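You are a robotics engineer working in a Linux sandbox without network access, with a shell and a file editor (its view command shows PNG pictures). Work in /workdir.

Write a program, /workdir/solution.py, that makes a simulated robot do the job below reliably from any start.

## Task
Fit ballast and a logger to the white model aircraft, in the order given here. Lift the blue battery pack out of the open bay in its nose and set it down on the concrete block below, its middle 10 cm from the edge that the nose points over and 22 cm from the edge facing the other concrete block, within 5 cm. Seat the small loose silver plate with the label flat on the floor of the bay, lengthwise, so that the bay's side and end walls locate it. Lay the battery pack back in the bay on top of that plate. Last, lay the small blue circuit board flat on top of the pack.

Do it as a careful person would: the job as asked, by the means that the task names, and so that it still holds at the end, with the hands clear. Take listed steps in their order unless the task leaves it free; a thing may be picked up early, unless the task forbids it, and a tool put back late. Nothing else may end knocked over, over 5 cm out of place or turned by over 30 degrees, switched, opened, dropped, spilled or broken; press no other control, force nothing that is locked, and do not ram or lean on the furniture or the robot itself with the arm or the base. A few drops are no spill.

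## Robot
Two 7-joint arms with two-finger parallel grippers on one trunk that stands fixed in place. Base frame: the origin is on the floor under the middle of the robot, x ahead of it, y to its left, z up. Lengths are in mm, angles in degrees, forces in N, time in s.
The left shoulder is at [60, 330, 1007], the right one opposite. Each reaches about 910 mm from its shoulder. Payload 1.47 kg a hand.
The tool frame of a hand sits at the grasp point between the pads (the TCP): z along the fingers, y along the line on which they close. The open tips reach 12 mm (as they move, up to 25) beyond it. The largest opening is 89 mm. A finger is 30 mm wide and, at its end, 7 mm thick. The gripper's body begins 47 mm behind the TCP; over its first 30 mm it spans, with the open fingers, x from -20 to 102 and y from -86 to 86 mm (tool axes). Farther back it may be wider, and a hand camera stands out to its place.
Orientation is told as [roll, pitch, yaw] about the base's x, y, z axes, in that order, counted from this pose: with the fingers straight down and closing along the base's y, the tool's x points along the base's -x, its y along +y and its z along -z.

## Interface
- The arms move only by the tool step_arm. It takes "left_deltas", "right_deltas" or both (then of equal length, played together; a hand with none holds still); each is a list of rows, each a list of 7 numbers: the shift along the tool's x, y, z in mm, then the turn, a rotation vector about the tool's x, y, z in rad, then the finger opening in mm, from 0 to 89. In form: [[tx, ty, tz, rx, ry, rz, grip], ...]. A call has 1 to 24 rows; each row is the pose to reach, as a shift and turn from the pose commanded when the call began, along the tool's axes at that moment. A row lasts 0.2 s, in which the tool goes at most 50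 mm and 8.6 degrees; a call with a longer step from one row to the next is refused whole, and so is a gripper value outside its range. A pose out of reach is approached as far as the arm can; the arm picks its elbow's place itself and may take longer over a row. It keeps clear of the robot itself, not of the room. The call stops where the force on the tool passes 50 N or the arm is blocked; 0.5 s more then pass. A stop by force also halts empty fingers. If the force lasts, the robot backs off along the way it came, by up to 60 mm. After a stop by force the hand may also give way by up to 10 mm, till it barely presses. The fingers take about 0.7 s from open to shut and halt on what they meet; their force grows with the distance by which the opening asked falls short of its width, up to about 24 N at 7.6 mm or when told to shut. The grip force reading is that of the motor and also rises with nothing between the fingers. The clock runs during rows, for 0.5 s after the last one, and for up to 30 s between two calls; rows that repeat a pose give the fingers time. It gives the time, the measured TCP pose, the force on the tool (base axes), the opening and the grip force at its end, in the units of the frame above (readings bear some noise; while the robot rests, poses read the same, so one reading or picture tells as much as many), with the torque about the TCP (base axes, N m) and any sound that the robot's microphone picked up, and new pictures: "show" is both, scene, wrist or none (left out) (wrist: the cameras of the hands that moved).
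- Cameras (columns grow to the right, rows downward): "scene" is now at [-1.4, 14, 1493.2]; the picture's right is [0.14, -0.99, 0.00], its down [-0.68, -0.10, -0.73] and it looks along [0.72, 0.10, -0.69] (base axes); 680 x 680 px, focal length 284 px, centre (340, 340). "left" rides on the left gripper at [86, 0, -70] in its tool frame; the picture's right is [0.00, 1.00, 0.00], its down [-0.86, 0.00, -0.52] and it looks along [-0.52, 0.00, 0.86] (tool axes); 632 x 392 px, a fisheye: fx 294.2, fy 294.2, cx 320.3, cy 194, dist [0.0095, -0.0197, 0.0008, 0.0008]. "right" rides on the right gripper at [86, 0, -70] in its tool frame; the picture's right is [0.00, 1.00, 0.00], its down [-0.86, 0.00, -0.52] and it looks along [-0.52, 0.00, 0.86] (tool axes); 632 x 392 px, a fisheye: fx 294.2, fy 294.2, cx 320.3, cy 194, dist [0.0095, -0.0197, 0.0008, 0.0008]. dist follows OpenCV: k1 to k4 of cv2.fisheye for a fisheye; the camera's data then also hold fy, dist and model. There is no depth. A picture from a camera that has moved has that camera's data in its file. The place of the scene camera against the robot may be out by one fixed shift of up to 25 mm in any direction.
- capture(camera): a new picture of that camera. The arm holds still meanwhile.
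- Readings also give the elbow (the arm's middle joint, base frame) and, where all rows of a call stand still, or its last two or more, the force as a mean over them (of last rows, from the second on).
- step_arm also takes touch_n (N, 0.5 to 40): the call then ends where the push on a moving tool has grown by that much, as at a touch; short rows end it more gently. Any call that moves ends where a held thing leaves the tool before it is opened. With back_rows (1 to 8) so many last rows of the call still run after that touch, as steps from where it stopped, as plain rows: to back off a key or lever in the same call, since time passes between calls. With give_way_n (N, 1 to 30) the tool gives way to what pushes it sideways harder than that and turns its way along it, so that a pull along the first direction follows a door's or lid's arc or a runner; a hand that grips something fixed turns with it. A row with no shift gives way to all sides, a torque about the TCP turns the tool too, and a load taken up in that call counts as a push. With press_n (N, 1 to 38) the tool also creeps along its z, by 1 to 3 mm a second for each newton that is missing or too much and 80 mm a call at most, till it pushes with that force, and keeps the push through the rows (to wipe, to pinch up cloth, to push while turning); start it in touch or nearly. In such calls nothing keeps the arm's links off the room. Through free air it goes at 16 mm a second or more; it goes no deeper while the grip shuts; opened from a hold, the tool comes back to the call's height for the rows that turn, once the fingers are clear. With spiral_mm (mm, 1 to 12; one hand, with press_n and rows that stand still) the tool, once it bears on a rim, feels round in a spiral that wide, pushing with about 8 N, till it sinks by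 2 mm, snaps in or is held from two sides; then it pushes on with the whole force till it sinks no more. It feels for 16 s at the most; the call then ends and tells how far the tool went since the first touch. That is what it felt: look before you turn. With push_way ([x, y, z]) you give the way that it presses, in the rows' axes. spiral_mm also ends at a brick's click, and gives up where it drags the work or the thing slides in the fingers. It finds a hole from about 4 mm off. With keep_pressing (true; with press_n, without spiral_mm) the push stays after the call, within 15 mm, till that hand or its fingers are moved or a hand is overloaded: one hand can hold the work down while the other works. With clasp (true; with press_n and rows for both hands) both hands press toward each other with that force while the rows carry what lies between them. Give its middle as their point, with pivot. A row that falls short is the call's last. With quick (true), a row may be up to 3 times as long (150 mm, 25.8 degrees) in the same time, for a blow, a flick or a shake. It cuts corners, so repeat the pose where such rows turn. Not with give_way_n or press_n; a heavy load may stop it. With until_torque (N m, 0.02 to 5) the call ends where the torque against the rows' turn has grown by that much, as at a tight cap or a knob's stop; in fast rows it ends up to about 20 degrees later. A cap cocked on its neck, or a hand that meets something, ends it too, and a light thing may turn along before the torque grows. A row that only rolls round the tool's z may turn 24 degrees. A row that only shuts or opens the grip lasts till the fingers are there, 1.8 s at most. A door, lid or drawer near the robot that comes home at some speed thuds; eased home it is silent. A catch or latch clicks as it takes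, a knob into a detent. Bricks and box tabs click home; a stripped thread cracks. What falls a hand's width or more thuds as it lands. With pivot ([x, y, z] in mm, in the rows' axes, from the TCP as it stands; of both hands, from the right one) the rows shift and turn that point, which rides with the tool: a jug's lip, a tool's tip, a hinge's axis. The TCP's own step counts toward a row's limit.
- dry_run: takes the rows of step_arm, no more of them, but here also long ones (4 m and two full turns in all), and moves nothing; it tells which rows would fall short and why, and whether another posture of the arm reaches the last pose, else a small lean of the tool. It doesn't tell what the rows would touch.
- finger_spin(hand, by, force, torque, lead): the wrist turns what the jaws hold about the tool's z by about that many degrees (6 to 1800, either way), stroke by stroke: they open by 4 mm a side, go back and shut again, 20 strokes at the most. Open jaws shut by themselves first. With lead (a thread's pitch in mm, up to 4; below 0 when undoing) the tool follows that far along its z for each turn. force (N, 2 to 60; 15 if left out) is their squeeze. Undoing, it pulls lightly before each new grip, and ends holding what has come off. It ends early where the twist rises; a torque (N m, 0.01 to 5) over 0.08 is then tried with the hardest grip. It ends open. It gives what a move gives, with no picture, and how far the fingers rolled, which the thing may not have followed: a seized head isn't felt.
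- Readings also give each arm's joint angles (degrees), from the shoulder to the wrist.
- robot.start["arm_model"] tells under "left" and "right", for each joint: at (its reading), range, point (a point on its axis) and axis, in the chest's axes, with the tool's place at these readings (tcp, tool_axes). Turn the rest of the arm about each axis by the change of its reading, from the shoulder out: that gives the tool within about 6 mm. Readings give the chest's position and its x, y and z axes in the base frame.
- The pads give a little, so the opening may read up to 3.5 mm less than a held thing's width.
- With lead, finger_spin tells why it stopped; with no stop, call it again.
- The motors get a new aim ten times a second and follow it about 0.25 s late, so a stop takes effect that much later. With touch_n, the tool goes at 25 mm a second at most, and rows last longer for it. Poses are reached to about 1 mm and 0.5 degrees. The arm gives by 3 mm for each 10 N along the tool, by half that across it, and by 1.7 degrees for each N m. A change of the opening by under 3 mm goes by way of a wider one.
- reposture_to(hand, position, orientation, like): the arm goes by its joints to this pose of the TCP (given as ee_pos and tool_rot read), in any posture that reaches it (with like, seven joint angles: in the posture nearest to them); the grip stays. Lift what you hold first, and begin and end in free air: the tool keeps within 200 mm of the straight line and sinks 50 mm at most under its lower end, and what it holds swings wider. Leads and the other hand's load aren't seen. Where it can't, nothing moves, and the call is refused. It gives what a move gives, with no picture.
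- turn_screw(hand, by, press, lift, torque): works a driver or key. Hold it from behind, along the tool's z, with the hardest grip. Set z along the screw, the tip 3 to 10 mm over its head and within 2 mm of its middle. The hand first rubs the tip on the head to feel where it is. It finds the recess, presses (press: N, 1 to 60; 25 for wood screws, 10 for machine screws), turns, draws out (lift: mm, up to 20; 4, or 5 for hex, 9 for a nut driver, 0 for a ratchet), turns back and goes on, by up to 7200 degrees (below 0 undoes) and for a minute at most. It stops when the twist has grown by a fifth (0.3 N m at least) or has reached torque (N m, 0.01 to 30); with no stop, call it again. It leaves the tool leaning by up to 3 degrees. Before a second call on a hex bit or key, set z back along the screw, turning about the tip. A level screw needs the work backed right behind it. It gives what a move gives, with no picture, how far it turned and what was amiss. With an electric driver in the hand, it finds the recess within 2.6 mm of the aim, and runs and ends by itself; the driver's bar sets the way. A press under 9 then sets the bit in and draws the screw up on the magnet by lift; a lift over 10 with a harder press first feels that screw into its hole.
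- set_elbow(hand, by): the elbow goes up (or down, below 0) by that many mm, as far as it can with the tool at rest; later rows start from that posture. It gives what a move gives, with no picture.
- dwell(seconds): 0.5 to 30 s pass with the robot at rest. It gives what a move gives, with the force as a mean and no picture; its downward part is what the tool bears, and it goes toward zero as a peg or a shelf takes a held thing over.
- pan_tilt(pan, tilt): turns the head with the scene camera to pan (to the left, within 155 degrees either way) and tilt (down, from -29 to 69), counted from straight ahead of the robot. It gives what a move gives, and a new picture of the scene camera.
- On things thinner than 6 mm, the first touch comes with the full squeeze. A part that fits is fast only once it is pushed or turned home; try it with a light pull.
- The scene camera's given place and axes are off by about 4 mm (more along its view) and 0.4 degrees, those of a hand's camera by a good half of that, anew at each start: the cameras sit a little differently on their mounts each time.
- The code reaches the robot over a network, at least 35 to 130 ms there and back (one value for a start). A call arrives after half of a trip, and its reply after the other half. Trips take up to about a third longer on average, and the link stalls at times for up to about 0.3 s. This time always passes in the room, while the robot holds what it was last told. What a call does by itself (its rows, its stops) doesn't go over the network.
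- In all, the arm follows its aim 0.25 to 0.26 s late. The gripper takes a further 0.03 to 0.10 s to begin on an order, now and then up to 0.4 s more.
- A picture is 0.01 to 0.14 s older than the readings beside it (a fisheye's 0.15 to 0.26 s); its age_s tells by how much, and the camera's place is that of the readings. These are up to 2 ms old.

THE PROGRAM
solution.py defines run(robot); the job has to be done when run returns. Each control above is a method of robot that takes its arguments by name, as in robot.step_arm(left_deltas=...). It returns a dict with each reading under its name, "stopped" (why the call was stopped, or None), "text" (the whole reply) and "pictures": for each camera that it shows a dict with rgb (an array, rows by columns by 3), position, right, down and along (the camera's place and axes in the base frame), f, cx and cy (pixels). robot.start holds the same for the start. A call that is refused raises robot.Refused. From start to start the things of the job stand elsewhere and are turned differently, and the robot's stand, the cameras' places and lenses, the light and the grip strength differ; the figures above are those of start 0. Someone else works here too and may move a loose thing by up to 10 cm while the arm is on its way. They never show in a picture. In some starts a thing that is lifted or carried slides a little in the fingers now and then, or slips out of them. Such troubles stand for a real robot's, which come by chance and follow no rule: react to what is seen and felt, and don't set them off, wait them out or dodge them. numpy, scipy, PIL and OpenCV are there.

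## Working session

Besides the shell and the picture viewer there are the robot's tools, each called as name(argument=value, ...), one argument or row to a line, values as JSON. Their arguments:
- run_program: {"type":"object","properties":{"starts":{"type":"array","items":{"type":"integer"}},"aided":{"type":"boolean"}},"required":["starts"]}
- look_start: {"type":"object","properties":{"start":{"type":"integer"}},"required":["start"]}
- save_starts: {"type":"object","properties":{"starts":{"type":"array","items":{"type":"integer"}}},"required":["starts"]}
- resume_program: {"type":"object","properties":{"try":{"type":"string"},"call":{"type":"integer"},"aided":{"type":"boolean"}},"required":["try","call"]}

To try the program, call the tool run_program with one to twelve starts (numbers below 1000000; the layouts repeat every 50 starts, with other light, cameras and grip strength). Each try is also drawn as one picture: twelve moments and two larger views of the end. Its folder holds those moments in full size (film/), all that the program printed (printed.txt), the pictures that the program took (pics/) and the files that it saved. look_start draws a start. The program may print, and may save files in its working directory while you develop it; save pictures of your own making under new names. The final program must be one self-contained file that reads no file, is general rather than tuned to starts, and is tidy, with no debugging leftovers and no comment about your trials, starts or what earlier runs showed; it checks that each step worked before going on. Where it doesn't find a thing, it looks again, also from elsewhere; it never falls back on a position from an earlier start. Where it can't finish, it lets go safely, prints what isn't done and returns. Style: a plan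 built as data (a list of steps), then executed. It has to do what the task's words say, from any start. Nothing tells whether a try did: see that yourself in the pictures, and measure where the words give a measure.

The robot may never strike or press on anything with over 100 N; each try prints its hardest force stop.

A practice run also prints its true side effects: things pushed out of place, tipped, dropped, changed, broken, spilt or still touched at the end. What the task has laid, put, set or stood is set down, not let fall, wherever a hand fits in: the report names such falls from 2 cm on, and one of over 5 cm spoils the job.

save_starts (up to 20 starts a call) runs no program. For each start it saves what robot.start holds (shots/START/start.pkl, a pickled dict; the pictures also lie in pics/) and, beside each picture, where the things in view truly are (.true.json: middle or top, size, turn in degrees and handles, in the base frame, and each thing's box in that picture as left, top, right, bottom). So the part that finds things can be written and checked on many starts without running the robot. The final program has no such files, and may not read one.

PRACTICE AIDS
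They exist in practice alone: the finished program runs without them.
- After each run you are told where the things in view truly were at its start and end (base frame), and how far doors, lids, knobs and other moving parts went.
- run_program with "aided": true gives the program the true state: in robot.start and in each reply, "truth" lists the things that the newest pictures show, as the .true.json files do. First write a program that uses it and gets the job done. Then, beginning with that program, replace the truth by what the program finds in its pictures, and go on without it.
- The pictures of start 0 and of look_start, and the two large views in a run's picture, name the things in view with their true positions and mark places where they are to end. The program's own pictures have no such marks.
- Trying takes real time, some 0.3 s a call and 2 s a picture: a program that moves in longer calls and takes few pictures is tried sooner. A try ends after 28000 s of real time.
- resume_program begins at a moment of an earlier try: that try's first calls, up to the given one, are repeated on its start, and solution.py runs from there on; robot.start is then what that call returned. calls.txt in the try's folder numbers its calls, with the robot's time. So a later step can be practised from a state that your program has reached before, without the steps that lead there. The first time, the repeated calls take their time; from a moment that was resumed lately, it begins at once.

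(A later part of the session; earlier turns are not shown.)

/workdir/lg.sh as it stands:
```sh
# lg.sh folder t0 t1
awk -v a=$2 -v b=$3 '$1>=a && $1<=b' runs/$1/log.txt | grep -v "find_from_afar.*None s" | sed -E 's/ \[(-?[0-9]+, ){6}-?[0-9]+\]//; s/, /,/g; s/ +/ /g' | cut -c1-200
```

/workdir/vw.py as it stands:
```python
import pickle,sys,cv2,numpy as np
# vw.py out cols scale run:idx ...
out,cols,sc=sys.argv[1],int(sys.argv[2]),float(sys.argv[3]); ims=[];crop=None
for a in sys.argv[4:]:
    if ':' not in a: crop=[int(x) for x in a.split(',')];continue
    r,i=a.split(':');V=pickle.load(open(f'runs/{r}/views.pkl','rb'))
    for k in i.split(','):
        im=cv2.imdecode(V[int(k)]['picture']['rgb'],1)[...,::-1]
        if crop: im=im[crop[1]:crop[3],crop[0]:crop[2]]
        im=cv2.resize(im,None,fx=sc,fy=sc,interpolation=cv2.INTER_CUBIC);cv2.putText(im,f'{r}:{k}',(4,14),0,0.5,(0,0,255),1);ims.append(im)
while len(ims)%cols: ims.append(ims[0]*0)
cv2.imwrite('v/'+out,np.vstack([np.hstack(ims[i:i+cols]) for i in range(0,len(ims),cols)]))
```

run_program(
  starts=[0,1,2,6,7,16,22,24,30,31,32,33],
  aided=true,
)

```text
start 0: the program ran to its end; ended at 192 s after 106 calls; force stops 0; side effects: none; picture: runs/011_start0/film.png
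truly, at the start (base frame, mm): battery pack middle [593.0, 74.0, 1005.0], turned -124.0 degrees; concrete block top top [537.0, -14.0, 550.0], turned -135.0 degrees; shim middle [490.0, -46.0, 552.0], turned 46.0 degrees; aircraft battery bay top [593.0, 74.0, 994.0], turned -124.0 degrees; circuit board middle [513.0, -104.0, 554.0], turned -141.0 degrees; aircraft propeller middle [474.0, 163.0, 976.0], turned to -0.0 degrees (shut 0.0, open 360.0); right wing middle [563.0, -396.0, 979.0], turned to 0.0 degrees (shut -5.0, open 5.0)
truly, at the end (base frame, mm): battery pack middle [592.0, 74.0, 1009.0], turned -124.0 degrees; concrete block top top [537.0, -14.0, 550.0], turned -135.0 degrees; aircraft battery bay top [593.0, 74.0, 994.0], turned -124.0 degrees; circuit board middle [591.0, 74.0, 1025.0], turned 146.0 degrees; aircraft propeller middle [474.0, 163.0, 976.0], turned to -0.0 degrees (shut 0.0, open 360.0); right wing middle [563.0, -396.0, 979.0], turned to 0.0 degrees (shut -5.0, open 5.0)
truly, parts that move: aircraft propeller turns from 0 (shut) to 360 (open) degrees: -0 at the start, -0 to -0 on the way, -0 at the end; right wing turns from -5 (shut) to 5 (open) degrees: 0 at the start, 0 to 0 on the way, 0 at the end; model aircraft slides from -6 (shut) to 6 (open) mm: -0 at the start, -0.2 to -0 on the way, -0.1 at the end; blue cooling blower speed dial turns from 0 (shut) to 100 (open) degrees: 0 at the start, 0 to 0 on the way, 0 at the end

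start 1: the program ran to its end; ended at 77 s after 39 calls; force stops 0; side effects: flight pack was dropped, not set down; picture: runs/011_start1/film.png
truly, at the start (base frame, mm): battery pack middle [663.0, 145.0, 1005.0], turned -124.0 degrees; concrete block top top [608.0, 57.0, 550.0], turned -135.0 degrees; shim middle [537.0, 32.0, 552.0], turned -97.0 degrees; aircraft battery bay top [663.0, 145.0, 994.0], turned -124.0 degrees; circuit board middle [576.0, -44.0, 554.0], turned 2.0 degrees; aircraft propeller middle [544.0, 234.0, 976.0], turned to -0.0 degrees (shut 0.0, open 360.0)
truly, at the end (base frame, mm): battery pack middle [570.0, 104.0, 561.0], turned 150.0 degrees; concrete block top top [608.0, 57.0, 550.0], turned -135.0 degrees; shim middle [537.0, 32.0, 552.0], turned -97.0 degrees; aircraft battery bay top [663.0, 145.0, 995.0], turned -124.0 degrees; circuit board middle [576.0, -44.0, 554.0], turned 2.0 degrees; aircraft propeller middle [544.0, 234.0, 976.0], turned to -0.0 degrees (shut 0.0, open 360.0); right wing middle [634.0, -325.0, 979.0], turned to 0.0 degrees (shut -5.0, open 5.0); right aileron middle [525.0, -622.0, 966.0], turned to -0.0 degrees (shut -20.0, open 20.0)
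truly, parts that move: aircraft propeller turns from 0 (shut) to 360 (open) degrees: -0 at the start, -0 to -0 on the way, -0 at the end; right aileron turns from -20 (shut) to 20 (open) degrees: -0 at the start, -0 to -0 on the way, -0 at the end; model aircraft slides from -6 (shut) to 6 (open) mm: -0 at the start, -0.2 to -0 on the way, 0 at the end; right wing turns from -5 (shut) to 5 (open) degrees: 0 at the start, 0 to 0 on the way, 0 at the end; blue cooling blower speed dial turns from 0 (shut) to 100 (open) degrees: 0 at the start, 0 to 0 on the way, 0 at the end
40.1 Setback: the load slipped out of the fingers
71.7 Cannot go on: the battery pack is nowhere in sight
77.2 Not done: set the battery pack down on the block; seat the plate on the floor of the bay; lay the battery pack on the plate; lay the circuit board on the pack; get the hand clear

start 2: the program ran to its end; ended at 196 s after 107 calls; force stops 0; side effects: none; picture: runs/011_start2/film.png
truly, at the start (base frame, mm): battery pack middle [593.0, 145.0, 1005.0], turned -124.0 degrees; concrete block top top [537.0, 57.0, 550.0], turned -135.0 degrees; shim middle [482.0, 23.0, 552.0], turned 167.0 degrees; aircraft battery bay top [593.0, 145.0, 994.0], turned -124.0 degrees; circuit board middle [528.0, -39.0, 554.0], turned 139.0 degrees; aircraft propeller middle [474.0, 234.0, 976.0], turned to -0.0 degrees (shut 0.0, open 360.0); right wing middle [563.0, -325.0, 979.0], turned to 0.0 degrees (shut -5.0, open 5.0)
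truly, at the end (base frame, mm): battery pack middle [590.0, 145.0, 1009.0], turned -124.0 degrees; concrete block top top [537.0, 57.0, 550.0], turned -135.0 degrees; aircraft battery bay top [593.0, 145.0, 994.0], turned -124.0 degrees; circuit board middle [589.0, 145.0, 1025.0], turned 146.0 degrees; aircraft propeller middle [474.0, 234.0, 976.0], turned to -0.0 degrees (shut 0.0, open 360.0); right aileron middle [455.0, -622.0, 966.0], turned to -0.1 degrees (shut -20.0, open 20.0); right wing middle [563.0, -325.0, 979.0], turned to 0.0 degrees (shut -5.0, open 5.0)
truly, parts that move: aircraft propeller turns from 0 (shut) to 360 (open) degrees: -0 at the start, -0 to -0 on the way, -0 at the end; right wing turns from -5 (shut) to 5 (open) degrees: 0 at the start, 0 to 0 on the way, 0 at the end; right aileron turns from -20 (shut) to 20 (open) degrees: -0 at the start, -0.1 to -0 on the way, -0.1 at the end; model aircraft slides from -6 (shut) to 6 (open) mm: -0 at the start, -0.2 to -0 on the way, -0.1 at the end; blue cooling blower speed dial turns from 0 (shut) to 100 (open) degrees: 0 at the start, 0 to 0 on the way, 0 at the end

start 6: the program ran to its end; ended at 236 s after 127 calls; force stops 0; side effects: none; picture: runs/011_start6/film.png
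truly, at the start (base frame, mm): battery pack middle [557.0, 109.0, 1005.0], turned -124.0 degrees; concrete block top top [502.0, 21.0, 550.0], turned -135.0 degrees; shim middle [416.0, 26.0, 552.0], turned -172.0 degrees; aircraft battery bay top [557.0, 109.0, 994.0], turned -124.0 degrees; circuit board middle [475.0, -105.0, 554.0], turned -96.0 degrees; right wing middle [528.0, -360.0, 979.0], turned to 0.0 degrees (shut -5.0, open 5.0); aircraft propeller middle [438.0, 198.0, 976.0], turned to -0.0 degrees (shut 0.0, open 360.0)
truly, at the end (base frame, mm): battery pack middle [558.0, 109.0, 1009.0], turned -124.0 degrees; concrete block top top [502.0, 21.0, 550.0], turned -135.0 degrees; aircraft battery bay top [557.0, 109.0, 994.0], turned -124.0 degrees; circuit board middle [556.0, 109.0, 1025.0], turned -34.0 degrees; aircraft propeller middle [438.0, 198.0, 976.0], turned to -0.0 degrees (shut 0.0, open 360.0); right wing middle [528.0, -360.0, 979.0], turned to 0.0 degrees (shut -5.0, open 5.0); right aileron middle [419.0, -657.0, 966.0], turned to -0.1 degrees (shut -20.0, open 20.0)
truly, parts that move: right wing turns from -5 (shut) to 5 (open) degrees: 0 at the start, 0 to 0 on the way, 0 at the end; aircraft propeller turns from 0 (shut) to 360 (open) degrees: -0 at the start, -0 to -0 on the way, -0 at the end; right aileron turns from -20 (shut) to 20 (open) degrees: -0 at the start, -0.1 to -0 on the way, -0.1 at the end; model aircraft slides from -6 (shut) to 6 (open) mm: -0 at the start, -0.2 to -0 on the way, -0.1 at the end; blue cooling blower speed dial turns from 0 (shut) to 100 (open) degrees: 0 at the start, 0 to 0 on the way, 0 at the end
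62.0 Setback: the plate is no longer where it was
82.7 Setback: the load slipped out of the fingers

start 7: the program ran to its end; ended at 173 s after 93 calls; force stops 0; side effects: none; picture: runs/011_start7/film.png
truly, at the start (base frame, mm): battery pack middle [593.0, 74.0, 1005.0], turned -124.0 degrees; concrete block top top [537.0, -14.0, 550.0], turned -135.0 degrees; shim middle [427.0, -45.0, 552.0], turned -39.0 degrees; aircraft battery bay top [593.0, 74.0, 994.0], turned -124.0 degrees; circuit board middle [547.0, -72.0, 554.0], turned 47.0 degrees; aircraft propeller middle [474.0, 163.0, 976.0], turned to -0.0 degrees (shut 0.0, open 360.0); right wing middle [563.0, -396.0, 979.0], turned to 0.0 degrees (shut -5.0, open 5.0)
truly, at the end (base frame, mm): battery pack middle [581.0, 32.0, 561.0], turned -139.0 degrees; concrete block top top [537.0, -14.0, 550.0], turned -135.0 degrees; shim middle [515.0, -36.0, 555.0], turned -138.0 degrees; aircraft battery bay top [593.0, 74.0, 995.0], turned -124.0 degrees; circuit board middle [547.0, -72.0, 554.0], turned 47.0 degrees; aircraft propeller middle [474.0, 163.0, 976.0], turned to -0.0 degrees (shut 0.0, open 360.0); right wing middle [563.0, -396.0, 979.0], turned to 0.0 degrees (shut -5.0, open 5.0); right aileron middle [454.0, -693.0, 966.0], turned to -0.0 degrees (shut -20.0, open 20.0)
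truly, parts that move: aircraft propeller turns from 0 (shut) to 360 (open) degrees: -0 at the start, -0 to -0 on the way, -0 at the end; right wing turns from -5 (shut) to 5 (open) degrees: 0 at the start, 0 to 0 on the way, 0 at the end; right aileron turns from -20 (shut) to 20 (open) degrees: -0 at the start, -0 to -0 on the way, -0 at the end; model aircraft slides from -6 (shut) to 6 (open) mm: -0 at the start, -0.2 to -0 on the way, 0 at the end; blue cooling blower speed dial turns from 0 (shut) to 100 (open) degrees: 0 at the start, 0 to 0 on the way, 0 at the end
69.2 Setback: the fingers missed the plate
88.9 Setback: the load slipped out of the fingers
135.9 Setback: the load slipped out of the fingers
170.7 Cannot go on: the plate is nowhere in sight
173.0 Not done: seat the plate on the floor of the bay; lay the battery pack on the plate; lay the circuit board on the pack; get the hand clear

start 16: the program ran to its end; ended at 208 s after 116 calls; force stops 0; side effects: none; picture: runs/011_start16/film.png
truly, at the start (base frame, mm): battery pack middle [557.0, 109.0, 1005.0], turned -124.0 degrees; concrete block top top [502.0, 21.0, 550.0], turned -135.0 degrees; shim middle [416.0, -38.0, 552.0], turned 127.0 degrees; aircraft battery bay top [557.0, 109.0, 994.0], turned -124.0 degrees; circuit board middle [479.0, -67.0, 554.0], turned -137.0 degrees; aircraft propeller middle [438.0, 198.0, 976.0], turned to -0.0 degrees (shut 0.0, open 360.0)
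truly, at the end (base frame, mm): battery pack middle [558.0, 110.0, 1009.0], turned -124.0 degrees; concrete block top top [502.0, 21.0, 550.0], turned -135.0 degrees; aircraft battery bay top [557.0, 109.0, 994.0], turned -124.0 degrees; circuit board middle [557.0, 111.0, 1025.0], turned 145.0 degrees; aircraft propeller middle [438.0, 198.0, 976.0], turned to -0.0 degrees (shut 0.0, open 360.0); right wing middle [528.0, -360.0, 979.0], turned to 0.0 degrees (shut -5.0, open 5.0); right aileron middle [419.0, -657.0, 966.0], turned to -0.1 degrees (shut -20.0, open 20.0)
truly, parts that move: aircraft propeller turns from 0 (shut) to 360 (open) degrees: -0 at the start, -0 to -0 on the way, -0 at the end; right wing turns from -5 (shut) to 5 (open) degrees: 0 at the start, 0 to 0 on the way, 0 at the end; right aileron turns from -20 (shut) to 20 (open) degrees: -0 at the start, -0.1 to -0 on the way, -0.1 at the end; model aircraft slides from -6 (shut) to 6 (open) mm: -0 at the start, -0.2 to -0 on the way, -0.1 at the end; blue cooling blower speed dial turns from 0 (shut) to 100 (open) degrees: 0 at the start, 0 to 0 on the way, 0 at the end
68.1 Setback: the load slipped out of the fingers

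start 22: the program ran to its end; ended at 260 s after 137 calls; force stops 0; side effects: none; picture: runs/011_start22/film.png
truly, at the start (base frame, mm): battery pack middle [628.0, 109.0, 1005.0], turned -124.0 degrees; concrete block top top [573.0, 21.0, 550.0], turned -135.0 degrees; shim middle [508.0, -41.0, 552.0], turned 137.0 degrees; aircraft battery bay top [628.0, 109.0, 994.0], turned -124.0 degrees; circuit board middle [532.0, -8.0, 554.0], turned -55.0 degrees; right wing middle [599.0, -360.0, 979.0], turned to 0.0 degrees (shut -5.0, open 5.0); aircraft propeller middle [509.0, 198.0, 976.0], turned to -0.0 degrees (shut 0.0, open 360.0)
truly, at the end (base frame, mm): battery pack middle [628.0, 112.0, 1009.0], turned -124.0 degrees; concrete block top top [573.0, 21.0, 550.0], turned -135.0 degrees; aircraft battery bay top [628.0, 109.0, 994.0], turned -124.0 degrees; circuit board middle [626.0, 111.0, 1025.0], turned -35.0 degrees; aircraft propeller middle [509.0, 198.0, 976.0], turned to -0.0 degrees (shut 0.0, open 360.0); right wing middle [599.0, -360.0, 979.0], turned to 0.0 degrees (shut -5.0, open 5.0); right aileron middle [490.0, -657.0, 966.0], turned to -0.1 degrees (shut -20.0, open 20.0)
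truly, parts that move: right wing turns from -5 (shut) to 5 (open) degrees: 0 at the start, 0 to 0 on the way, 0 at the end; aircraft propeller turns from 0 (shut) to 360 (open) degrees: -0 at the start, -0 to -0 on the way, -0 at the end; right aileron turns from -20 (shut) to 20 (open) degrees: -0 at the start, -0.1 to -0 on the way, -0.1 at the end; model aircraft slides from -6 (shut) to 6 (open) mm: -0 at the start, -0.3 to -0 on the way, -0.1 at the end; blue cooling blower speed dial turns from 0 (shut) to 100 (open) degrees: 0 at the start, 0 to 0 on the way, 0 at the end
74.2 Setback: the load slipped out of the fingers
207.2 Setback: the load slipped out of the fingers

start 24: the program ran to its end; ended at 213 s after 118 calls; force stops 0; side effects: none; picture: runs/011_start24/film.png
truly, at the start (base frame, mm): battery pack middle [557.0, 109.0, 1005.0], turned -124.0 degrees; concrete block top top [502.0, 21.0, 550.0], turned -135.0 degrees; shim middle [439.0, -11.0, 552.0], turned -61.0 degrees; aircraft battery bay top [557.0, 109.0, 994.0], turned -124.0 degrees; circuit board middle [492.0, -85.0, 554.0], turned 102.0 degrees; aircraft propeller middle [438.0, 198.0, 976.0], turned to -0.0 degrees (shut 0.0, open 360.0); right wing middle [528.0, -360.0, 979.0], turned to 0.0 degrees (shut -5.0, open 5.0)
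truly, at the end (base frame, mm): battery pack middle [557.0, 109.0, 1009.0], turned -124.0 degrees; concrete block top top [502.0, 21.0, 550.0], turned -135.0 degrees; aircraft battery bay top [557.0, 109.0, 994.0], turned -124.0 degrees; circuit board middle [555.0, 109.0, 1025.0], turned 146.0 degrees; aircraft propeller middle [438.0, 198.0, 976.0], turned to -0.0 degrees (shut 0.0, open 360.0); right wing middle [528.0, -360.0, 979.0], turned to 0.0 degrees (shut -5.0, open 5.0); right aileron middle [419.0, -657.0, 966.0], turned to -0.1 degrees (shut -20.0, open 20.0)
truly, parts that move: aircraft propeller turns from 0 (shut) to 360 (open) degrees: -0 at the start, -0 to -0 on the way, -0 at the end; right wing turns from -5 (shut) to 5 (open) degrees: 0 at the start, 0 to 0 on the way, 0 at the end; right aileron turns from -20 (shut) to 20 (open) degrees: -0 at the start, -0.1 to -0 on the way, -0.1 at the end; model aircraft slides from -6 (shut) to 6 (open) mm: -0 at the start, -0.2 to -0 on the way, -0.1 at the end; blue cooling blower speed dial turns from 0 (shut) to 100 (open) degrees: 0 at the start, 0 to 0 on the way, 0 at the end
69.4 Setback: the fingers missed the plate

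start 30: the program ran to its end; ended at 200 s after 105 calls; force stops 0; side effects: none; picture: runs/011_start30/film.png
truly, at the start (base frame, mm): battery pack middle [593.0, 74.0, 1005.0], turned -124.0 degrees; concrete block top top [537.0, -14.0, 550.0], turned -135.0 degrees; shim middle [465.0, -45.0, 552.0], turned 142.0 degrees; aircraft battery bay top [593.0, 74.0, 994.0], turned -124.0 degrees; circuit board middle [539.0, -98.0, 554.0], turned -55.0 degrees; aircraft propeller middle [474.0, 163.0, 976.0], turned to -0.0 degrees (shut 0.0, open 360.0)
truly, at the end (base frame, mm): battery pack middle [593.0, 74.0, 1009.0], turned -124.0 degrees; concrete block top top [537.0, -14.0, 550.0], turned -135.0 degrees; aircraft battery bay top [593.0, 74.0, 994.0], turned -124.0 degrees; circuit board middle [592.0, 74.0, 1025.0], turned -34.0 degrees; aircraft propeller middle [474.0, 163.0, 976.0], turned to -0.0 degrees (shut 0.0, open 360.0); right wing middle [563.0, -396.0, 979.0], turned to 0.0 degrees (shut -5.0, open 5.0)
truly, parts that move: aircraft propeller turns from 0 (shut) to 360 (open) degrees: -0 at the start, -0 to -0 on the way, -0 at the end; right wing turns from -5 (shut) to 5 (open) degrees: 0 at the start, 0 to 0 on the way, 0 at the end; model aircraft slides from -6 (shut) to 6 (open) mm: -0 at the start, -0.2 to -0 on the way, -0.1 at the end; blue cooling blower speed dial turns from 0 (shut) to 100 (open) degrees: 0 at the start, 0 to 0 on the way, 0 at the end

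start 31: the program ran to its end; ended at 197 s after 106 calls; force stops 0; side effects: none; picture: runs/011_start31/film.png
truly, at the start (base frame, mm): battery pack middle [628.0, 109.0, 1005.0], turned -124.0 degrees; concrete block top top [573.0, 21.0, 550.0], turned -135.0 degrees; shim middle [511.0, 21.0, 552.0], turned -64.0 degrees; aircraft battery bay top [628.0, 109.0, 994.0], turned -124.0 degrees; circuit board middle [600.0, -51.0, 554.0], turned -37.0 degrees; right wing middle [599.0, -360.0, 979.0], turned to 0.0 degrees (shut -5.0, open 5.0); aircraft propeller middle [509.0, 198.0, 976.0], turned to -0.0 degrees (shut 0.0, open 360.0)
truly, at the end (base frame, mm): battery pack middle [628.0, 110.0, 1009.0], turned -124.0 degrees; concrete block top top [573.0, 21.0, 550.0], turned -135.0 degrees; aircraft battery bay top [628.0, 109.0, 994.0], turned -124.0 degrees; circuit board middle [627.0, 112.0, 1025.0], turned -34.0 degrees; aircraft propeller middle [509.0, 198.0, 976.0], turned to -0.0 degrees (shut 0.0, open 360.0); right wing middle [599.0, -360.0, 979.0], turned to 0.0 degrees (shut -5.0, open 5.0); right aileron middle [490.0, -657.0, 966.0], turned to -0.1 degrees (shut -20.0, open 20.0)
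truly, parts that move: right wing turns from -5 (shut) to 5 (open) degrees: 0 at the start, 0 to 0 on the way, 0 at the end; aircraft propeller turns from 0 (shut) to 360 (open) degrees: -0 at the start, -0 to -0 on the way, -0 at the end; right aileron turns from -20 (shut) to 20 (open) degrees: -0 at the start, -0.1 to -0 on the way, -0.1 at the end; model aircraft slides from -6 (shut) to 6 (open) mm: -0 at the start, -0.2 to -0 on the way, -0.1 at the end; blue cooling blower speed dial turns from 0 (shut) to 100 (open) degrees: 0 at the start, 0 to 0 on the way, 0 at the end

start 32: the program ran to its end; ended at 193 s after 106 calls; force stops 0; side effects: none; picture: runs/011_start32/film.png
truly, at the start (base frame, mm): battery pack middle [628.0, 180.0, 1005.0], turned -124.0 degrees; concrete block top top [573.0, 92.0, 550.0], turned -135.0 degrees; shim middle [534.0, 4.0, 552.0], turned 170.0 degrees; aircraft battery bay top [628.0, 180.0, 994.0], turned -124.0 degrees; circuit board middle [518.0, 101.0, 554.0], turned 133.0 degrees; aircraft propeller middle [509.0, 269.0, 976.0], turned to -0.0 degrees (shut 0.0, open 360.0)
truly, at the end (base frame, mm): battery pack middle [626.0, 179.0, 1009.0], turned -124.0 degrees; concrete block top top [573.0, 92.0, 550.0], turned -135.0 degrees; aircraft battery bay top [628.0, 180.0, 994.0], turned -124.0 degrees; circuit board middle [625.0, 179.0, 1025.0], turned 146.0 degrees; aircraft propeller middle [509.0, 269.0, 976.0], turned to -0.0 degrees (shut 0.0, open 360.0); right aileron middle [490.0, -586.0, 966.0], turned to -0.1 degrees (shut -20.0, open 20.0); right wing middle [599.0, -289.0, 979.0], turned to 0.0 degrees (shut -5.0, open 5.0)
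truly, parts that move: aircraft propeller turns from 0 (shut) to 360 (open) degrees: -0 at the start, -0 to -0 on the way, -0 at the end; right aileron turns from -20 (shut) to 20 (open) degrees: -0 at the start, -0.1 to -0 on the way, -0.1 at the end; model aircraft slides from -6 (shut) to 6 (open) mm: -0 at the start, -0.2 to -0 on the way, -0.1 at the end; right wing turns from -5 (shut) to 5 (open) degrees: 0 at the start, 0 to 0 on the way, 0 at the end; blue cooling blower speed dial turns from 0 (shut) to 100 (open) degrees: 0 at the start, 0 to 0 on the way, 0 at the end

start 33: the program ran to its end; ended at 187 s after 107 calls; force stops 0; side effects: none; picture: runs/011_start33/film.png
truly, at the start (base frame, mm): battery pack middle [593.0, 145.0, 1005.0], turned -124.0 degrees; concrete block top top [537.0, 57.0, 550.0], turned -135.0 degrees; shim middle [492.0, -40.0, 552.0], turned -130.0 degrees; aircraft battery bay top [593.0, 145.0, 994.0], turned -124.0 degrees; circuit board middle [450.0, 47.0, 554.0], turned 167.0 degrees; aircraft propeller middle [474.0, 233.0, 976.0], turned to -0.0 degrees (shut 0.0, open 360.0); right wing middle [563.0, -325.0, 979.0], turned to 0.0 degrees (shut -5.0, open 5.0)
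truly, at the end (base frame, mm): battery pack middle [591.0, 103.0, 561.0], turned -139.0 degrees; concrete block top top [537.0, 57.0, 550.0], turned -135.0 degrees; shim middle [556.0, 46.0, 555.0], turned -136.0 degrees; aircraft battery bay top [593.0, 145.0, 995.0], turned -124.0 degrees; circuit board middle [450.0, 47.0, 554.0], turned 167.0 degrees; aircraft propeller middle [474.0, 233.0, 976.0], turned to -0.0 degrees (shut 0.0, open 360.0); right aileron middle [454.0, -622.0, 966.0], turned to -0.0 degrees (shut -20.0, open 20.0); right wing middle [563.0, -325.0, 979.0], turned to 0.0 degrees (shut -5.0, open 5.0)
truly, parts that move: aircraft propeller turns from 0 (shut) to 360 (open) degrees: -0 at the start, -0 to -0 on the way, -0 at the end; right wing turns from -5 (shut) to 5 (open) degrees: 0 at the start, 0 to 0 on the way, 0 at the end; right aileron turns from -20 (shut) to 20 (open) degrees: -0 at the start, -0 to -0 on the way, -0 at the end; model aircraft slides from -6 (shut) to 6 (open) mm: -0 at the start, -0.2 to -0 on the way, 0 at the end; blue cooling blower speed dial turns from 0 (shut) to 100 (open) degrees: 0 at the start, 0 to 0 on the way, 0 at the end
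74.1 Setback: the load slipped out of the fingers
89.0 Setback: a finger came down on something beside the plate
100.3 Setback: a finger came down on something beside the plate
111.3 Setback: a finger came down on something beside the plate
123.6 Setback: a finger came down on something beside the plate
134.7 Setback: a finger came down on something beside the plate
147.1 Setback: a finger came down on something beside the plate
158.4 Setback: a finger came down on something beside the plate
169.5 Setback: a finger came down on something beside the plate
180.6 Setback: a finger came down on something beside the plate
187.1 Not done: seat the plate on the floor of the bay; lay the battery pack on the plate; lay the circuit board on the pack; get the hand clear
```

```bash
cd /workdir; sh lg.sh 011_start1 30 52; echo; sh lg.sh 011_start7 60 145 | grep -vE "board \[|pack \["
```

```text
 31.0 . 17 l [663.9,144.2,1047.9] [-0.2,-0.2,145.5] w 35.6 0.0 F [0.5,0.0,0.2] 
 34.7 . 18 l [663.7,146.0,1026.9] [0.2,0.0,145.5] w 36.0 0.4 F [1.1,0.3,0.5] T stopped in row 16 (left hand): touch
 34.7 feel pick_up [663.5,144.4,1027.2,180.0,0.0,-34.3] err -0.3 xy [0.2,1.6]
 35.5 . 19 l [663.5,145.1,1027.0] [0.1,0.0,145.6] w 36.0 1.0 F [0.6,2.2,-0.1] 
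 36.6 . 20 l [664.3,143.1,1027.4] [0.1,0.0,145.6] w 29.8 25.5 F [-0.9,0.2,2.7] 
 38.0 . 21 l [662.8,145.0,1058.4] [0.2,0.0,145.6] w 29.8 25.7 F [0.9,-0.2,-0.8] 
 40.1 . 22 l [598.1,-10.0,1011.9] [-0.6,24.4,144.9] w 0.2 19.4 F [0.8,-0.3,-1.8] stopped in row 8 (left hand): the held thing left the tool heard: thud
 40.1 ## Setback: the load slipped out of the fingers
 41.4 . 23 l [597.0,-7.7,1062.0] [-0.6,24.6,144.9] w 0.2 19.7 F [0.0,-0.2,0.3] 
 43.2 . 24 l [642.7,160.5,1068.2] [0.1,15.4,145.9] w 88.7 0.0 F [0.1,-0.4,-0.5] 
 44.1 . 25 l [642.6,160.4,1068.0] [0.1,15.4,145.9] w 88.7 0.0 F [-0.4,0.3,0.6] PIC 
 44.1 find locate15 v 7 battery pack None s 0.22 m None true [570.0,104.0,561.0] 150.0 180
 44.1 find locate70 v 7 battery pack None s 0.49 m None true [570.0,104.0,561.0] 150.0 180
 45.4 . 26 l [610.8,149.6,1087.7] [0.4,14.9,145.5] w 88.7 0.1 F [-0.6,1.3,0.2] 
 46.4 . 27 l [610.9,149.4,1087.7] [0.4,14.9,145.5] w 88.7 0.0 F [0.2,0.4,-0.6] PIC 
 46.4 find locate15 v 8 battery pack None s 0.27 m None true [570.0,104.0,561.0] 150.0 180
 46.4 find locate70 v 8 battery pack None s 0.53 m None true [570.0,104.0,561.0] 150.0 180
 50.9 . 28 l [525.6,23.5,739.2] [-0.5,25.1,145.4] w 88.7 0.1 F [0.1,-0.2,0.3] 
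 51.8 . 29 l [525.9,23.3,739.3] [-0.5,25.1,145.4] w 88.7 0.1 F [-0.5,-0.3,0.0] PIC 
 51.8 find locate15 v 9 plate [537.1,31.8,550.1,4.3,3.8,-97.7] s 0.96 m 0.8 true [537.0,32.0,552.0] -97.0 0 ERR [ 0.1 -0.2 -1.9]
 51.8 find locate15 v 9 circuit board [576.3,-44.2,553.0,-0.2,-1.4,-177.6] s 0.84 m 1.0 true [576.0,-44.0,554.0] 2.0 0 ERR [ 0.3 -0.2 -1. ]
 51.8 find locate230 v 9 battery pack None s 0.6 m 0.35 true [570.0,104.0,561.0] 150.0 180

 60.7 . 33 l [425.2,-45.4,615.0] [0.0,0.2,141.2] w 44.2 0.1 F [0.6,0.3,0.3] 
 61.7 . 34 l [425.1,-45.6,615.0] [0.0,0.2,141.2] w 44.2 0.2 F [-0.9,-0.4,-0.3] PIC 
 61.7 find hover15 v 10 plate [426.4,-44.3,549.5,0.0,0.8,-38.6] s 0.92 m 0.99 true [427.0,-45.0,552.0] -39.0 0 ERR [-0.6 0.7 -2.5]
 63.3 . 35 l [426.0,-44.4,583.5] [0.0,0.0,141.3] w 44.2 0.0 F [-0.3,0.6,-0.2] 
 65.7 . 36 l [426.3,-44.0,573.7] [0.0,0.0,141.3] w 44.2 0.0 F [-1.0,0.3,0.6] T stopped in row 9 (left hand): touch
 65.7 feel pick_up [426.4,-44.3,574.0,180.0,0.0,-38.6] err -0.3 xy [-0.1,0.3]
 66.4 . 37 l [426.3,-44.0,573.7] [0.0,0.0,141.3] w 44.2 0.1 F [-0.4,0.3,0.5] 
 67.8 . 38 l [426.2,-43.9,574.4] [0.2,-0.1,141.7] w 0.0 20.2 F [-0.4,1.0,0.8] 
 69.2 . 39 l [426.4,-44.2,573.8] [-0.1,-0.4,141.6] w 50.2 0.1 F [-0.9,-0.1,-0.5] 
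 69.2 ## Setback: the fingers missed the plate
 70.6 . 40 l [424.9,-43.8,616.1] [0.0,-0.2,141.6] w 50.2 0.1 F [0.1,0.6,0.6] 
 73.0 . 41 l [452.7,-48.5,741.1] [0.1,24.9,145.6] w 88.8 0.1 F [0.3,0.2,-1.4] 
 74.0 . 42 l [452.6,-48.6,740.6] [0.1,24.9,145.6] w 88.8 0.1 F [0.4,-0.4,-0.1] PIC 
 74.0 find locate15 v 11 plate None s 0.49 m None true [488.0,-20.0,552.0] -36.0 0
 74.0 find locate230 v 11 plate [487.7,-19.7,549.6,-4.7,0.9,-35.5] s 0.95 m 0.87 true [488.0,-20.0,552.0] -36.0 0 ERR [-0.3 0.3 -2.4]
 74.0 Grip(turn=0,lean=0,shift=0,width=30,gap=7,tips=np.float64(0.0),over=2) ['ACROSS_PACK']
 78.2 . 43 l [489.8,-20.1,616.3] [0.0,0.0,144.6] w 43.5 0.0 F [-0.4,0.0,0.3] 
 79.2 . 44 l [489.7,-20.1,616.3] [0.0,0.1,144.6] w 43.5 0.1 F [-0.4,-0.9,1.0] PIC 
 79.2 find hover15 v 12 plate [487.0,-19.6,549.1,-0.4,0.8,-35.9] s 0.94 m 0.99 true [488.0,-20.0,552.0] -36.0 0 ERR [-1. 0.4 -2.9]
 80.8 . 45 l [486.1,-20.0,585.3] [0.0,0.1,144.1] w 43.5 0.1 F [0.6,0.5,0.5] 
 83.5 . 46 l [486.8,-20.3,573.7] [0.0,0.1,144.1] w 43.5 0.1 F [0.3,0.8,0.0] T stopped in row 10 (left hand): touch
 83.5 feel pick_up [487.0,-19.5,574.0,180.0,0.0,-35.9] err -0.3 xy [-0.2,-0.8]
 84.2 . 47 l [486.4,-19.1,574.5] [0.0,0.1,144.1] w 43.5 0.0 F [0.5,0.3,-0.5] 
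 85.6 . 48 l [486.6,-19.1,575.0] [0.0,0.1,144.1] w 29.9 24.4 F [0.5,-0.1,-0.4] 
 87.0 . 49 l [486.0,-19.7,615.8] [0.0,0.1,144.1] w 29.9 24.7 F [-0.3,-0.8,-1.3] 
 88.9 . 50 l [510.7,-7.7,614.0] [0.0,-0.2,120.1] w 0.0 20.3 F [-0.3,1.2,-0.4] stopped in row 7 (left hand): the held thing left the tool
 88.9 ## Setback: the load slipped out of the fingers
 91.6 . 51 l [452.7,-50.2,738.9] [0.2,25.2,145.3] w 88.8 0.2 F [-0.4,-0.1,-0.4] 
 92.6 . 52 l [452.7,-50.2,738.4] [0.2,25.2,145.3] w 88.8 0.1 F [-0.5,-0.1,-0.2] PIC 
 92.6 find locate15 v 13 plate [503.7,-14.0,547.5,1.7,-0.7,128.3] s 0.69 m 0.89 true [504.0,-15.0,552.0] -52.0 0 ERR [-0.3 1. -4.5]
 92.6 Grip(turn=0,lean=0,shift=7,width=30,gap=5,tips=np.float64(0.0),over=2) ['ACROSS_PACK']
 95.5 . 53 l [498.9,-8.1,616.7] [-0.1,0.0,128.4] w 40.2 0.1 F [-0.2,0.7,0.2] 
 96.5 . 54 l [498.6,-8.3,616.7] [-0.1,0.0,128.5] w 40.2 0.0 F [0.4,-0.1,-0.3] PIC 
 96.5 find hover15 v 14 plate [503.2,-14.1,549.3,0.4,1.4,-51.9] s 0.92 m 0.99 true [504.0,-15.0,552.0] -52.0 0 ERR [-0.8 0.9 -2.7]
 98.1 . 55 l [498.4,-8.0,585.1] [-0.1,-0.1,128.0] w 40.2 0.0 F [0.5,0.3,-0.9] 
 100.8 . 56 l [499.6,-9.0,574.1] [-0.1,-0.1,128.0] w 40.2 0.3 F [-0.2,0.1,0.1] T stopped in row 10 (left hand): touch
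 100.8 feel pick_up [498.8,-8.5,574.1,180.0,0.0,-51.9] err -0.0 xy [0.8,-0.5]
 101.5 . 57 l [498.2,-8.8,574.2] [-0.1,-0.1,128.0] w 40.2 0.0 F [0.6,-0.2,-0.3] 
 102.9 . 58 l [498.3,-9.1,575.1] [0.0,0.4,128.3] w 29.9 24.4 F [-0.1,-1.1,1.9] 
 104.3 . 59 l [498.3,-8.0,614.9] [0.0,0.2,128.4] w 29.9 24.8 F [0.3,0.2,0.7] 
 107.7 . 60 l [583.5,36.8,614.1] [0.0,0.3,41.0] w 29.9 24.6 F [0.1,-0.5,-1.0] 
 108.7 . 61 l [583.5,36.8,614.2] [0.0,0.3,41.0] w 29.9 24.7 F [-0.1,0.3,-0.1] PIC 
 108.7 find check_hold v 15 plate [577.7,31.7,589.2,-0.1,-0.9,41.2] s 0.79 m 0.99 true [577.0,31.0,591.0] -139.0 0 ERR [ 0.7 0.7 -1.8]
 109.8 . 62 l [585.8,38.1,608.0] [0.1,1.3,40.6] w 29.9 25.0 F [-0.8,0.2,-0.3] 
 112.4 . 63 l [586.5,37.7,596.9] [0.0,1.3,40.5] w 29.9 24.8 F [-0.5,0.3,0.3] T stopped in row 10 (left hand): touch
 112.4 feel set_down [585.8,37.6,599.1,179.9,-1.2,-139.4] err -2.2 xy [0.7,0.1]
 113.8 . 64 l [586.5,37.7,597.0] [0.0,1.3,40.6] w 34.0 0.1 F [-0.2,-0.6,0.2] 
 114.8 . 65 l [586.6,37.2,615.4] [0.0,1.3,40.5] w 34.0 0.1 F [0.4,0.0,-0.5] 
 119.2 . 66 l [452.2,-48.3,738.8] [-0.1,25.0,145.6] w 88.8 0.0 F [-0.2,0.3,-0.8] 
 120.3 . 67 l [452.2,-48.5,739.2] [-0.2,25.0,145.5] w 88.8 0.0 F [0.0,0.0,-1.0] 
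 121.3 . 68 l [452.1,-48.5,738.9] [-0.1,25.0,145.5] w 88.8 0.0 F [-0.1,0.7,-0.7] PIC 
 121.3 find locate15 v 16 plate [579.7,32.2,572.2,-0.2,-0.1,-139.2] s 0.97 m 0.94 true [580.0,32.0,574.0] -139.0 0 ERR [-0.3 0.2 -1.8]
 121.3 Grip(turn=90,lean=0,shift=0,width=60,gap=7,tips=-8,over=2) ['BAY_FLOOR']
 124.4 . 69 l [581.4,30.2,617.6] [-0.2,-0.3,130.9] w 73.6 0.1 F [-1.5,-0.1,0.2] 
 125.3 . 70 l [581.2,30.2,617.6] [-0.2,-0.2,130.9] w 73.6 0.0 F [-1.1,-0.2,-0.6] PIC 
 125.3 find hover15 v 17 plate [579.0,32.7,572.0,-0.2,0.2,-139.2] s 0.92 m 1.0 true [580.0,32.0,574.0] -139.0 0 ERR [-1. 0.7 -2. ]
 126.7 . 71 l [579.1,33.3,600.5] [0.0,0.2,130.9] w 73.6 0.1 F [-0.2,-1.2,0.6] 
 130.0 . 72 l [578.4,32.8,581.4] [0.0,0.2,130.9] w 73.6 0.0 F [0.1,0.1,0.0] T 
 130.0 feel pick_up [579.0,32.7,581.6,180.0,0.0,-49.2] err None xy [-0.6,0.1]
 130.8 . 73 l [579.0,34.0,583.8] [0.1,-0.2,130.9] w 73.6 0.0 F [-0.6,-0.6,0.5] 
 132.5 . 74 l [579.0,33.5,583.7] [0.2,-0.1,130.9] w 59.4 24.9 F [0.1,-0.3,0.3] 
 133.7 . 75 l [578.8,33.1,614.5] [0.2,-0.1,130.9] w 60.2 25.0 F [0.2,-0.5,-1.1] 
 135.9 . 76 l [520.4,-72.9,667.2] [0.1,24.7,145.6] w 0.0 20.6 F [-4.0,0.9,-4.1] stopped in row 8 (left hand): the held thing left the tool
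 135.9 ## Setback: the load slipped out of the fingers
 137.7 . 77 l [458.7,-50.1,746.7] [0.0,25.6,145.9] w 88.8 0.0 F [-0.6,0.3,-0.3] 
 138.7 . 78 l [458.4,-50.5,746.4] [0.0,25.6,145.8] w 88.8 0.0 F [0.2,0.0,-0.4] 
 139.7 . 79 l [458.3,-50.6,746.3] [0.0,25.6,145.8] w 88.8 0.1 F [0.8,0.6,0.8] PIC 
 139.7 find locate15 v 18 plate None s 0.36 m None true [515.0,-36.0,555.0] -138.0 174
 139.7 find locate230 v 18 plate None s 0.64 m 0.58 true [515.0,-36.0,555.0] -138.0 174
 143.7 . 80 l [450.0,-107.9,661.2] [-0.4,10.1,145.8] w 88.8 0.1 F [0.3,-1.0,1.3] 
 144.7 . 81 l [449.9,-107.7,661.2] [-0.3,10.2,145.8] w 88.8 0.1 F [-0.3,0.7,-0.5] PIC 
 144.7 find locate15 v 19 plate None s 0.55 m None true [515.0,-36.0,555.0] -138.0 174
 144.7 find locate230 v 19 plate None s 0.62 m 0.51 true [515.0,-36.0,555.0] -138.0 174
```

```bash
cd /workdir; sh lg.sh 011_start33 62 90| grep -vE "board \[|pack \["; python3 vw.py out.png 3 1 011_start1:9,11 011_start7:19,21 011_start33:11,12
```

```text
 62.8 . 33 l [492.5,-38.0,616.1] [0.0,-0.1,50.4] w 44.4 0.1 F [-0.1,-0.5,0.1] 
 63.8 . 34 l [492.3,-38.0,616.0] [0.0,-0.1,50.5] w 44.4 0.0 F [-0.4,0.6,-0.2] PIC 
 63.8 find hover15 v 10 plate [492.8,-39.4,550.7,0.0,0.7,-129.6] s 0.95 m 0.99 true [492.0,-40.0,552.0] -130.0 0 ERR [ 0.8 0.6 -1.3]
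 65.3 . 35 l [492.2,-38.9,584.6] [0.0,0.0,50.5] w 44.4 0.1 F [0.1,-0.6,0.2] 
 68.0 . 36 l [491.8,-39.5,573.7] [0.0,0.0,50.5] w 44.4 0.0 F [1.0,-0.2,-0.2] T stopped in row 10 (left hand): touch
 68.0 feel pick_up [492.8,-39.4,574.3,-180.0,0.0,-129.6] err -0.6 xy [-1.0,-0.1]
 68.8 . 37 l [492.7,-39.5,573.6] [0.0,0.0,50.5] w 44.4 0.2 F [0.0,-0.5,0.5] 
 70.1 . 38 l [493.0,-39.6,575.2] [-0.1,0.0,50.5] w 30.1 27.1 F [-0.6,0.7,3.1] 
 71.5 . 39 l [493.1,-38.6,615.8] [0.0,-0.1,50.5] w 30.1 27.0 F [0.0,0.5,-0.2] 
 74.1 . 40 l [584.4,105.6,614.2] [0.3,0.0,41.2] w 0.1 21.6 F [0.1,0.3,0.8] stopped in row 8 (left hand): the held thing left the tool
 74.1 ## Setback: the load slipped out of the fingers
 78.5 . 41 l [452.6,22.0,741.9] [0.2,24.9,146.0] w 88.9 0.0 F [0.1,0.1,-1.0] 
 79.7 . 42 l [452.6,21.6,741.8] [0.0,24.9,145.9] w 88.9 0.1 F [0.3,0.1,0.2] 
 80.8 . 43 l [452.3,21.5,741.9] [0.1,24.9,146.0] w 88.9 0.0 F [0.5,0.4,-0.6] PIC 
 80.8 find locate15 v 11 plate None s 0.15 m None true [556.0,46.0,555.0] -136.0 12
 80.8 find locate230 v 11 plate [556.8,47.1,550.3,-10.8,2.0,-135.8] s 0.92 m 0.98 true [556.0,46.0,555.0] -136.0 12 ERR [ 0.8 1.1 -4.7]
 80.8 Grip(turn=90,lean=0,shift=0,width=60,gap=3,tips=np.float64(1.902044397478221),over=2) ['ACROSS_PACK']
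 85.3 . 44 l [557.6,47.5,612.7] [0.0,-0.1,134.1] w 65.5 0.0 F [-0.6,1.0,-0.2] 
 86.3 . 45 l [557.4,47.3,612.7] [0.0,0.0,134.1] w 65.5 0.1 F [0.5,-0.4,-0.2] PIC 
 86.3 find hover15 v 12 plate [556.1,46.1,553.6,-12.0,0.1,-136.3] s 0.93 m 0.99 true [556.0,46.0,555.0] -136.0 12 ERR [ 0.1 0.1 -1.4]
 87.8 . 46 l [556.6,44.7,583.5] [-0.2,0.1,133.6] w 65.9 0.8 F [-0.5,-0.4,2.7] 
 89.0 . 47 l [556.1,44.9,583.3] [-0.5,0.2,133.6] w 65.9 0.4 F [-0.6,-0.5,1.1] T stopped in row 3 (left hand): touch
 89.0 feel pick_up [555.8,46.4,573.0,180.0,0.0,-46.3] err 10.3 xy [0.3,-1.5]
 89.0 ## Setback: a finger came down on something beside the plate
```

View /workdir/v/out.png

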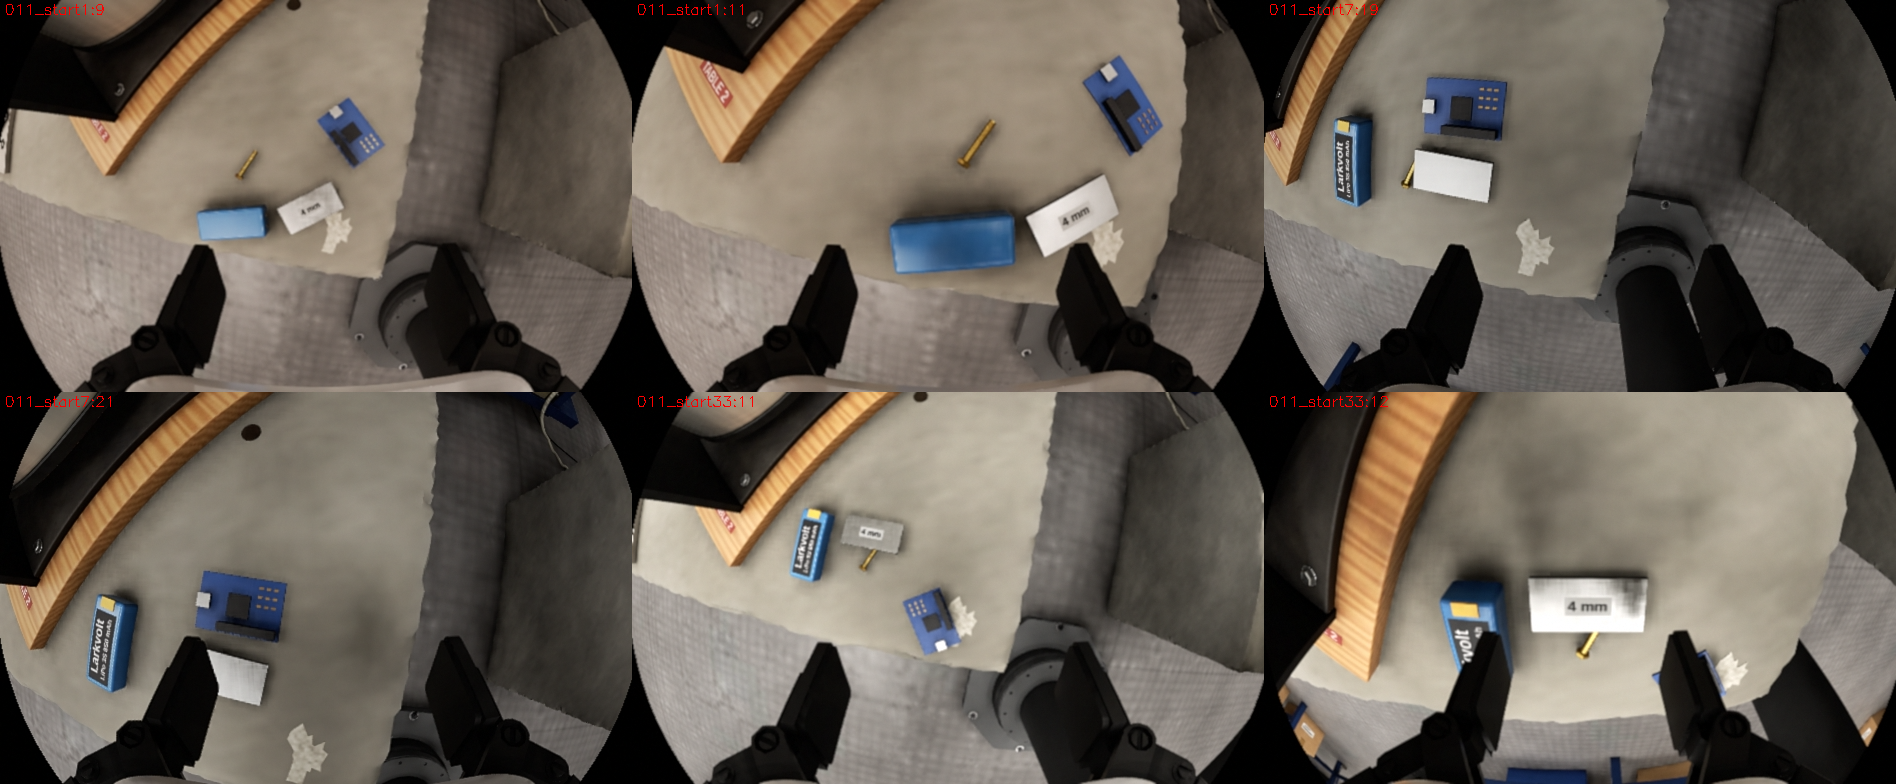

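```bash
cd /workdir; for d in runs/00[6-9]* runs/011*; do [ -f $d/log.txt ] && awk -v d=$(basename $d) '/Grip\(/{g=$NF} / \. /{p=$5" "$6" "$7} /slipped/{print d,$1,g,p}' $d/log.txt; done; ls -d runs/00[6-9]* runs/011* | wc -l; for d in runs/011*; do grep -A8 "feel press_home" $d/log.txt | grep -E "feel|find" | sed -E 's/.*err ([-0-9.]+).*/\1/; s/.*true (.*) ERR.*/\1/' | tr '\n' ' '; basename $d; done; cat tt.py
```

```text
007_start1 92.1 gap=7) [525.7, 23.1, 623.5]
007_start1 116.0 gap=7) [521.4, 22.2, 862.2]
007_start16 32.2 gap=7) [552.8, 112.7, 1070.8]
007_start16 94.2 gap=7) [421.3, -13.6, 861.6]
007_start20 85.8 gap=7) [509.7, -12.3, 625.1]
007_start20 158.1 gap=7) [659.9, 75.4, 1042.3]
007_start22 137.1 gap=7) [591.8, 133.2, 1068.6]
007_start25 98.9 gap=7) [659.3, 76.2, 1071.5]
007_start6 117.0 gap=7) [520.7, 137.3, 1069.7]
008_start1 38.7 ['PARKING'] [635.4, 113.2, 1059.3]
008_start1 88.7 ['ACROSS_PACK'] [536.2, 31.1, 616.1]
008_start16 96.2 ['BAY_FLOOR'] [420.9, -14.4, 763.9]
008_start22 39.8 ['PARKING'] [627.7, 109.2, 1058.7]
008_start6 137.4 ['ON_PLATE'] [541.5, 63.3, 616.1]
009_start2 40.5 ['PARKING'] [452.8, 22.2, 963.4]
009_start7 73.4 ['ACROSS_PACK'] [583.7, 34.2, 613.8]
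011_start1 40.1 ['PARKING'] [598.1, -10.0, 1011.9]
011_start16 68.1 ['ACROSS_PACK'] [414.8, -37.6, 615.7]
011_start22 74.2 ['ACROSS_PACK'] [520.3, -28.5, 614.7]
011_start22 207.2 ['ON_PACK'] [627.5, 109.2, 1061.4]
011_start33 74.1 ['ACROSS_PACK'] [584.4, 105.6, 614.2]
011_start6 82.7 ['ACROSS_PACK'] [411.2, -10.0, 615.6]
011_start7 88.9 ['ACROSS_PACK'] [510.7, -7.7, 614.0]
011_start7 135.9 ['BAY_FLOOR'] [520.4, -72.9, 667.2]
43
0.6 [594.0, 75.0, 996.0] 145.0 0 011_start0
011_start1
-0.9 [558.0, 111.0, 996.0] 146.0 0 011_start16
1.1 [589.0, 144.0, 996.0] 145.0 0 011_start2
0.6 [628.0, 111.0, 996.0] 146.0 0 011_start22
0.0 [557.0, 109.0, 996.0] -34.0 0 011_start24
-1.2 [594.0, 75.0, 996.0] 146.0 0 011_start30
-0.7 [627.0, 109.0, 996.0] -33.0 0 011_start31
0.8 [626.0, 180.0, 996.0] 146.0 0 011_start32
011_start33
-1.4 [554.0, 108.0, 996.0] 146.0 0 011_start6
011_start7
import json,pickle,glob
import numpy as np
def truth(s):
    T={}
    for c in ['left','right','scene']:
        for t in json.load(open(f'shots/{s}/pics/000_{c}.true.json'))['things']:
            T.setdefault(t['name'],t)
    return T
def start(s): return pickle.load(open(f'shots/{s}/start.pkl','rb'))
if __name__=='__main__':
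  for s in range(40):
    T=truth(s); d=start(s)
    o=f'{s:2d} '
    for n in ['battery pack','aircraft battery bay','concrete block top','shim','circuit board']:
        t=T.get(n)
        if t: o+=f"{n[:4]} {[int(x) for x in t.get('centre',t.get('top'))]} {t['yaw']:.0f} {[int(x) for x in t['size']]}| "
        else: o+=n+' none|'
    print(o, T['aircraft propeller']['now'], d['chest position'], d['head pan, tilt'])
```

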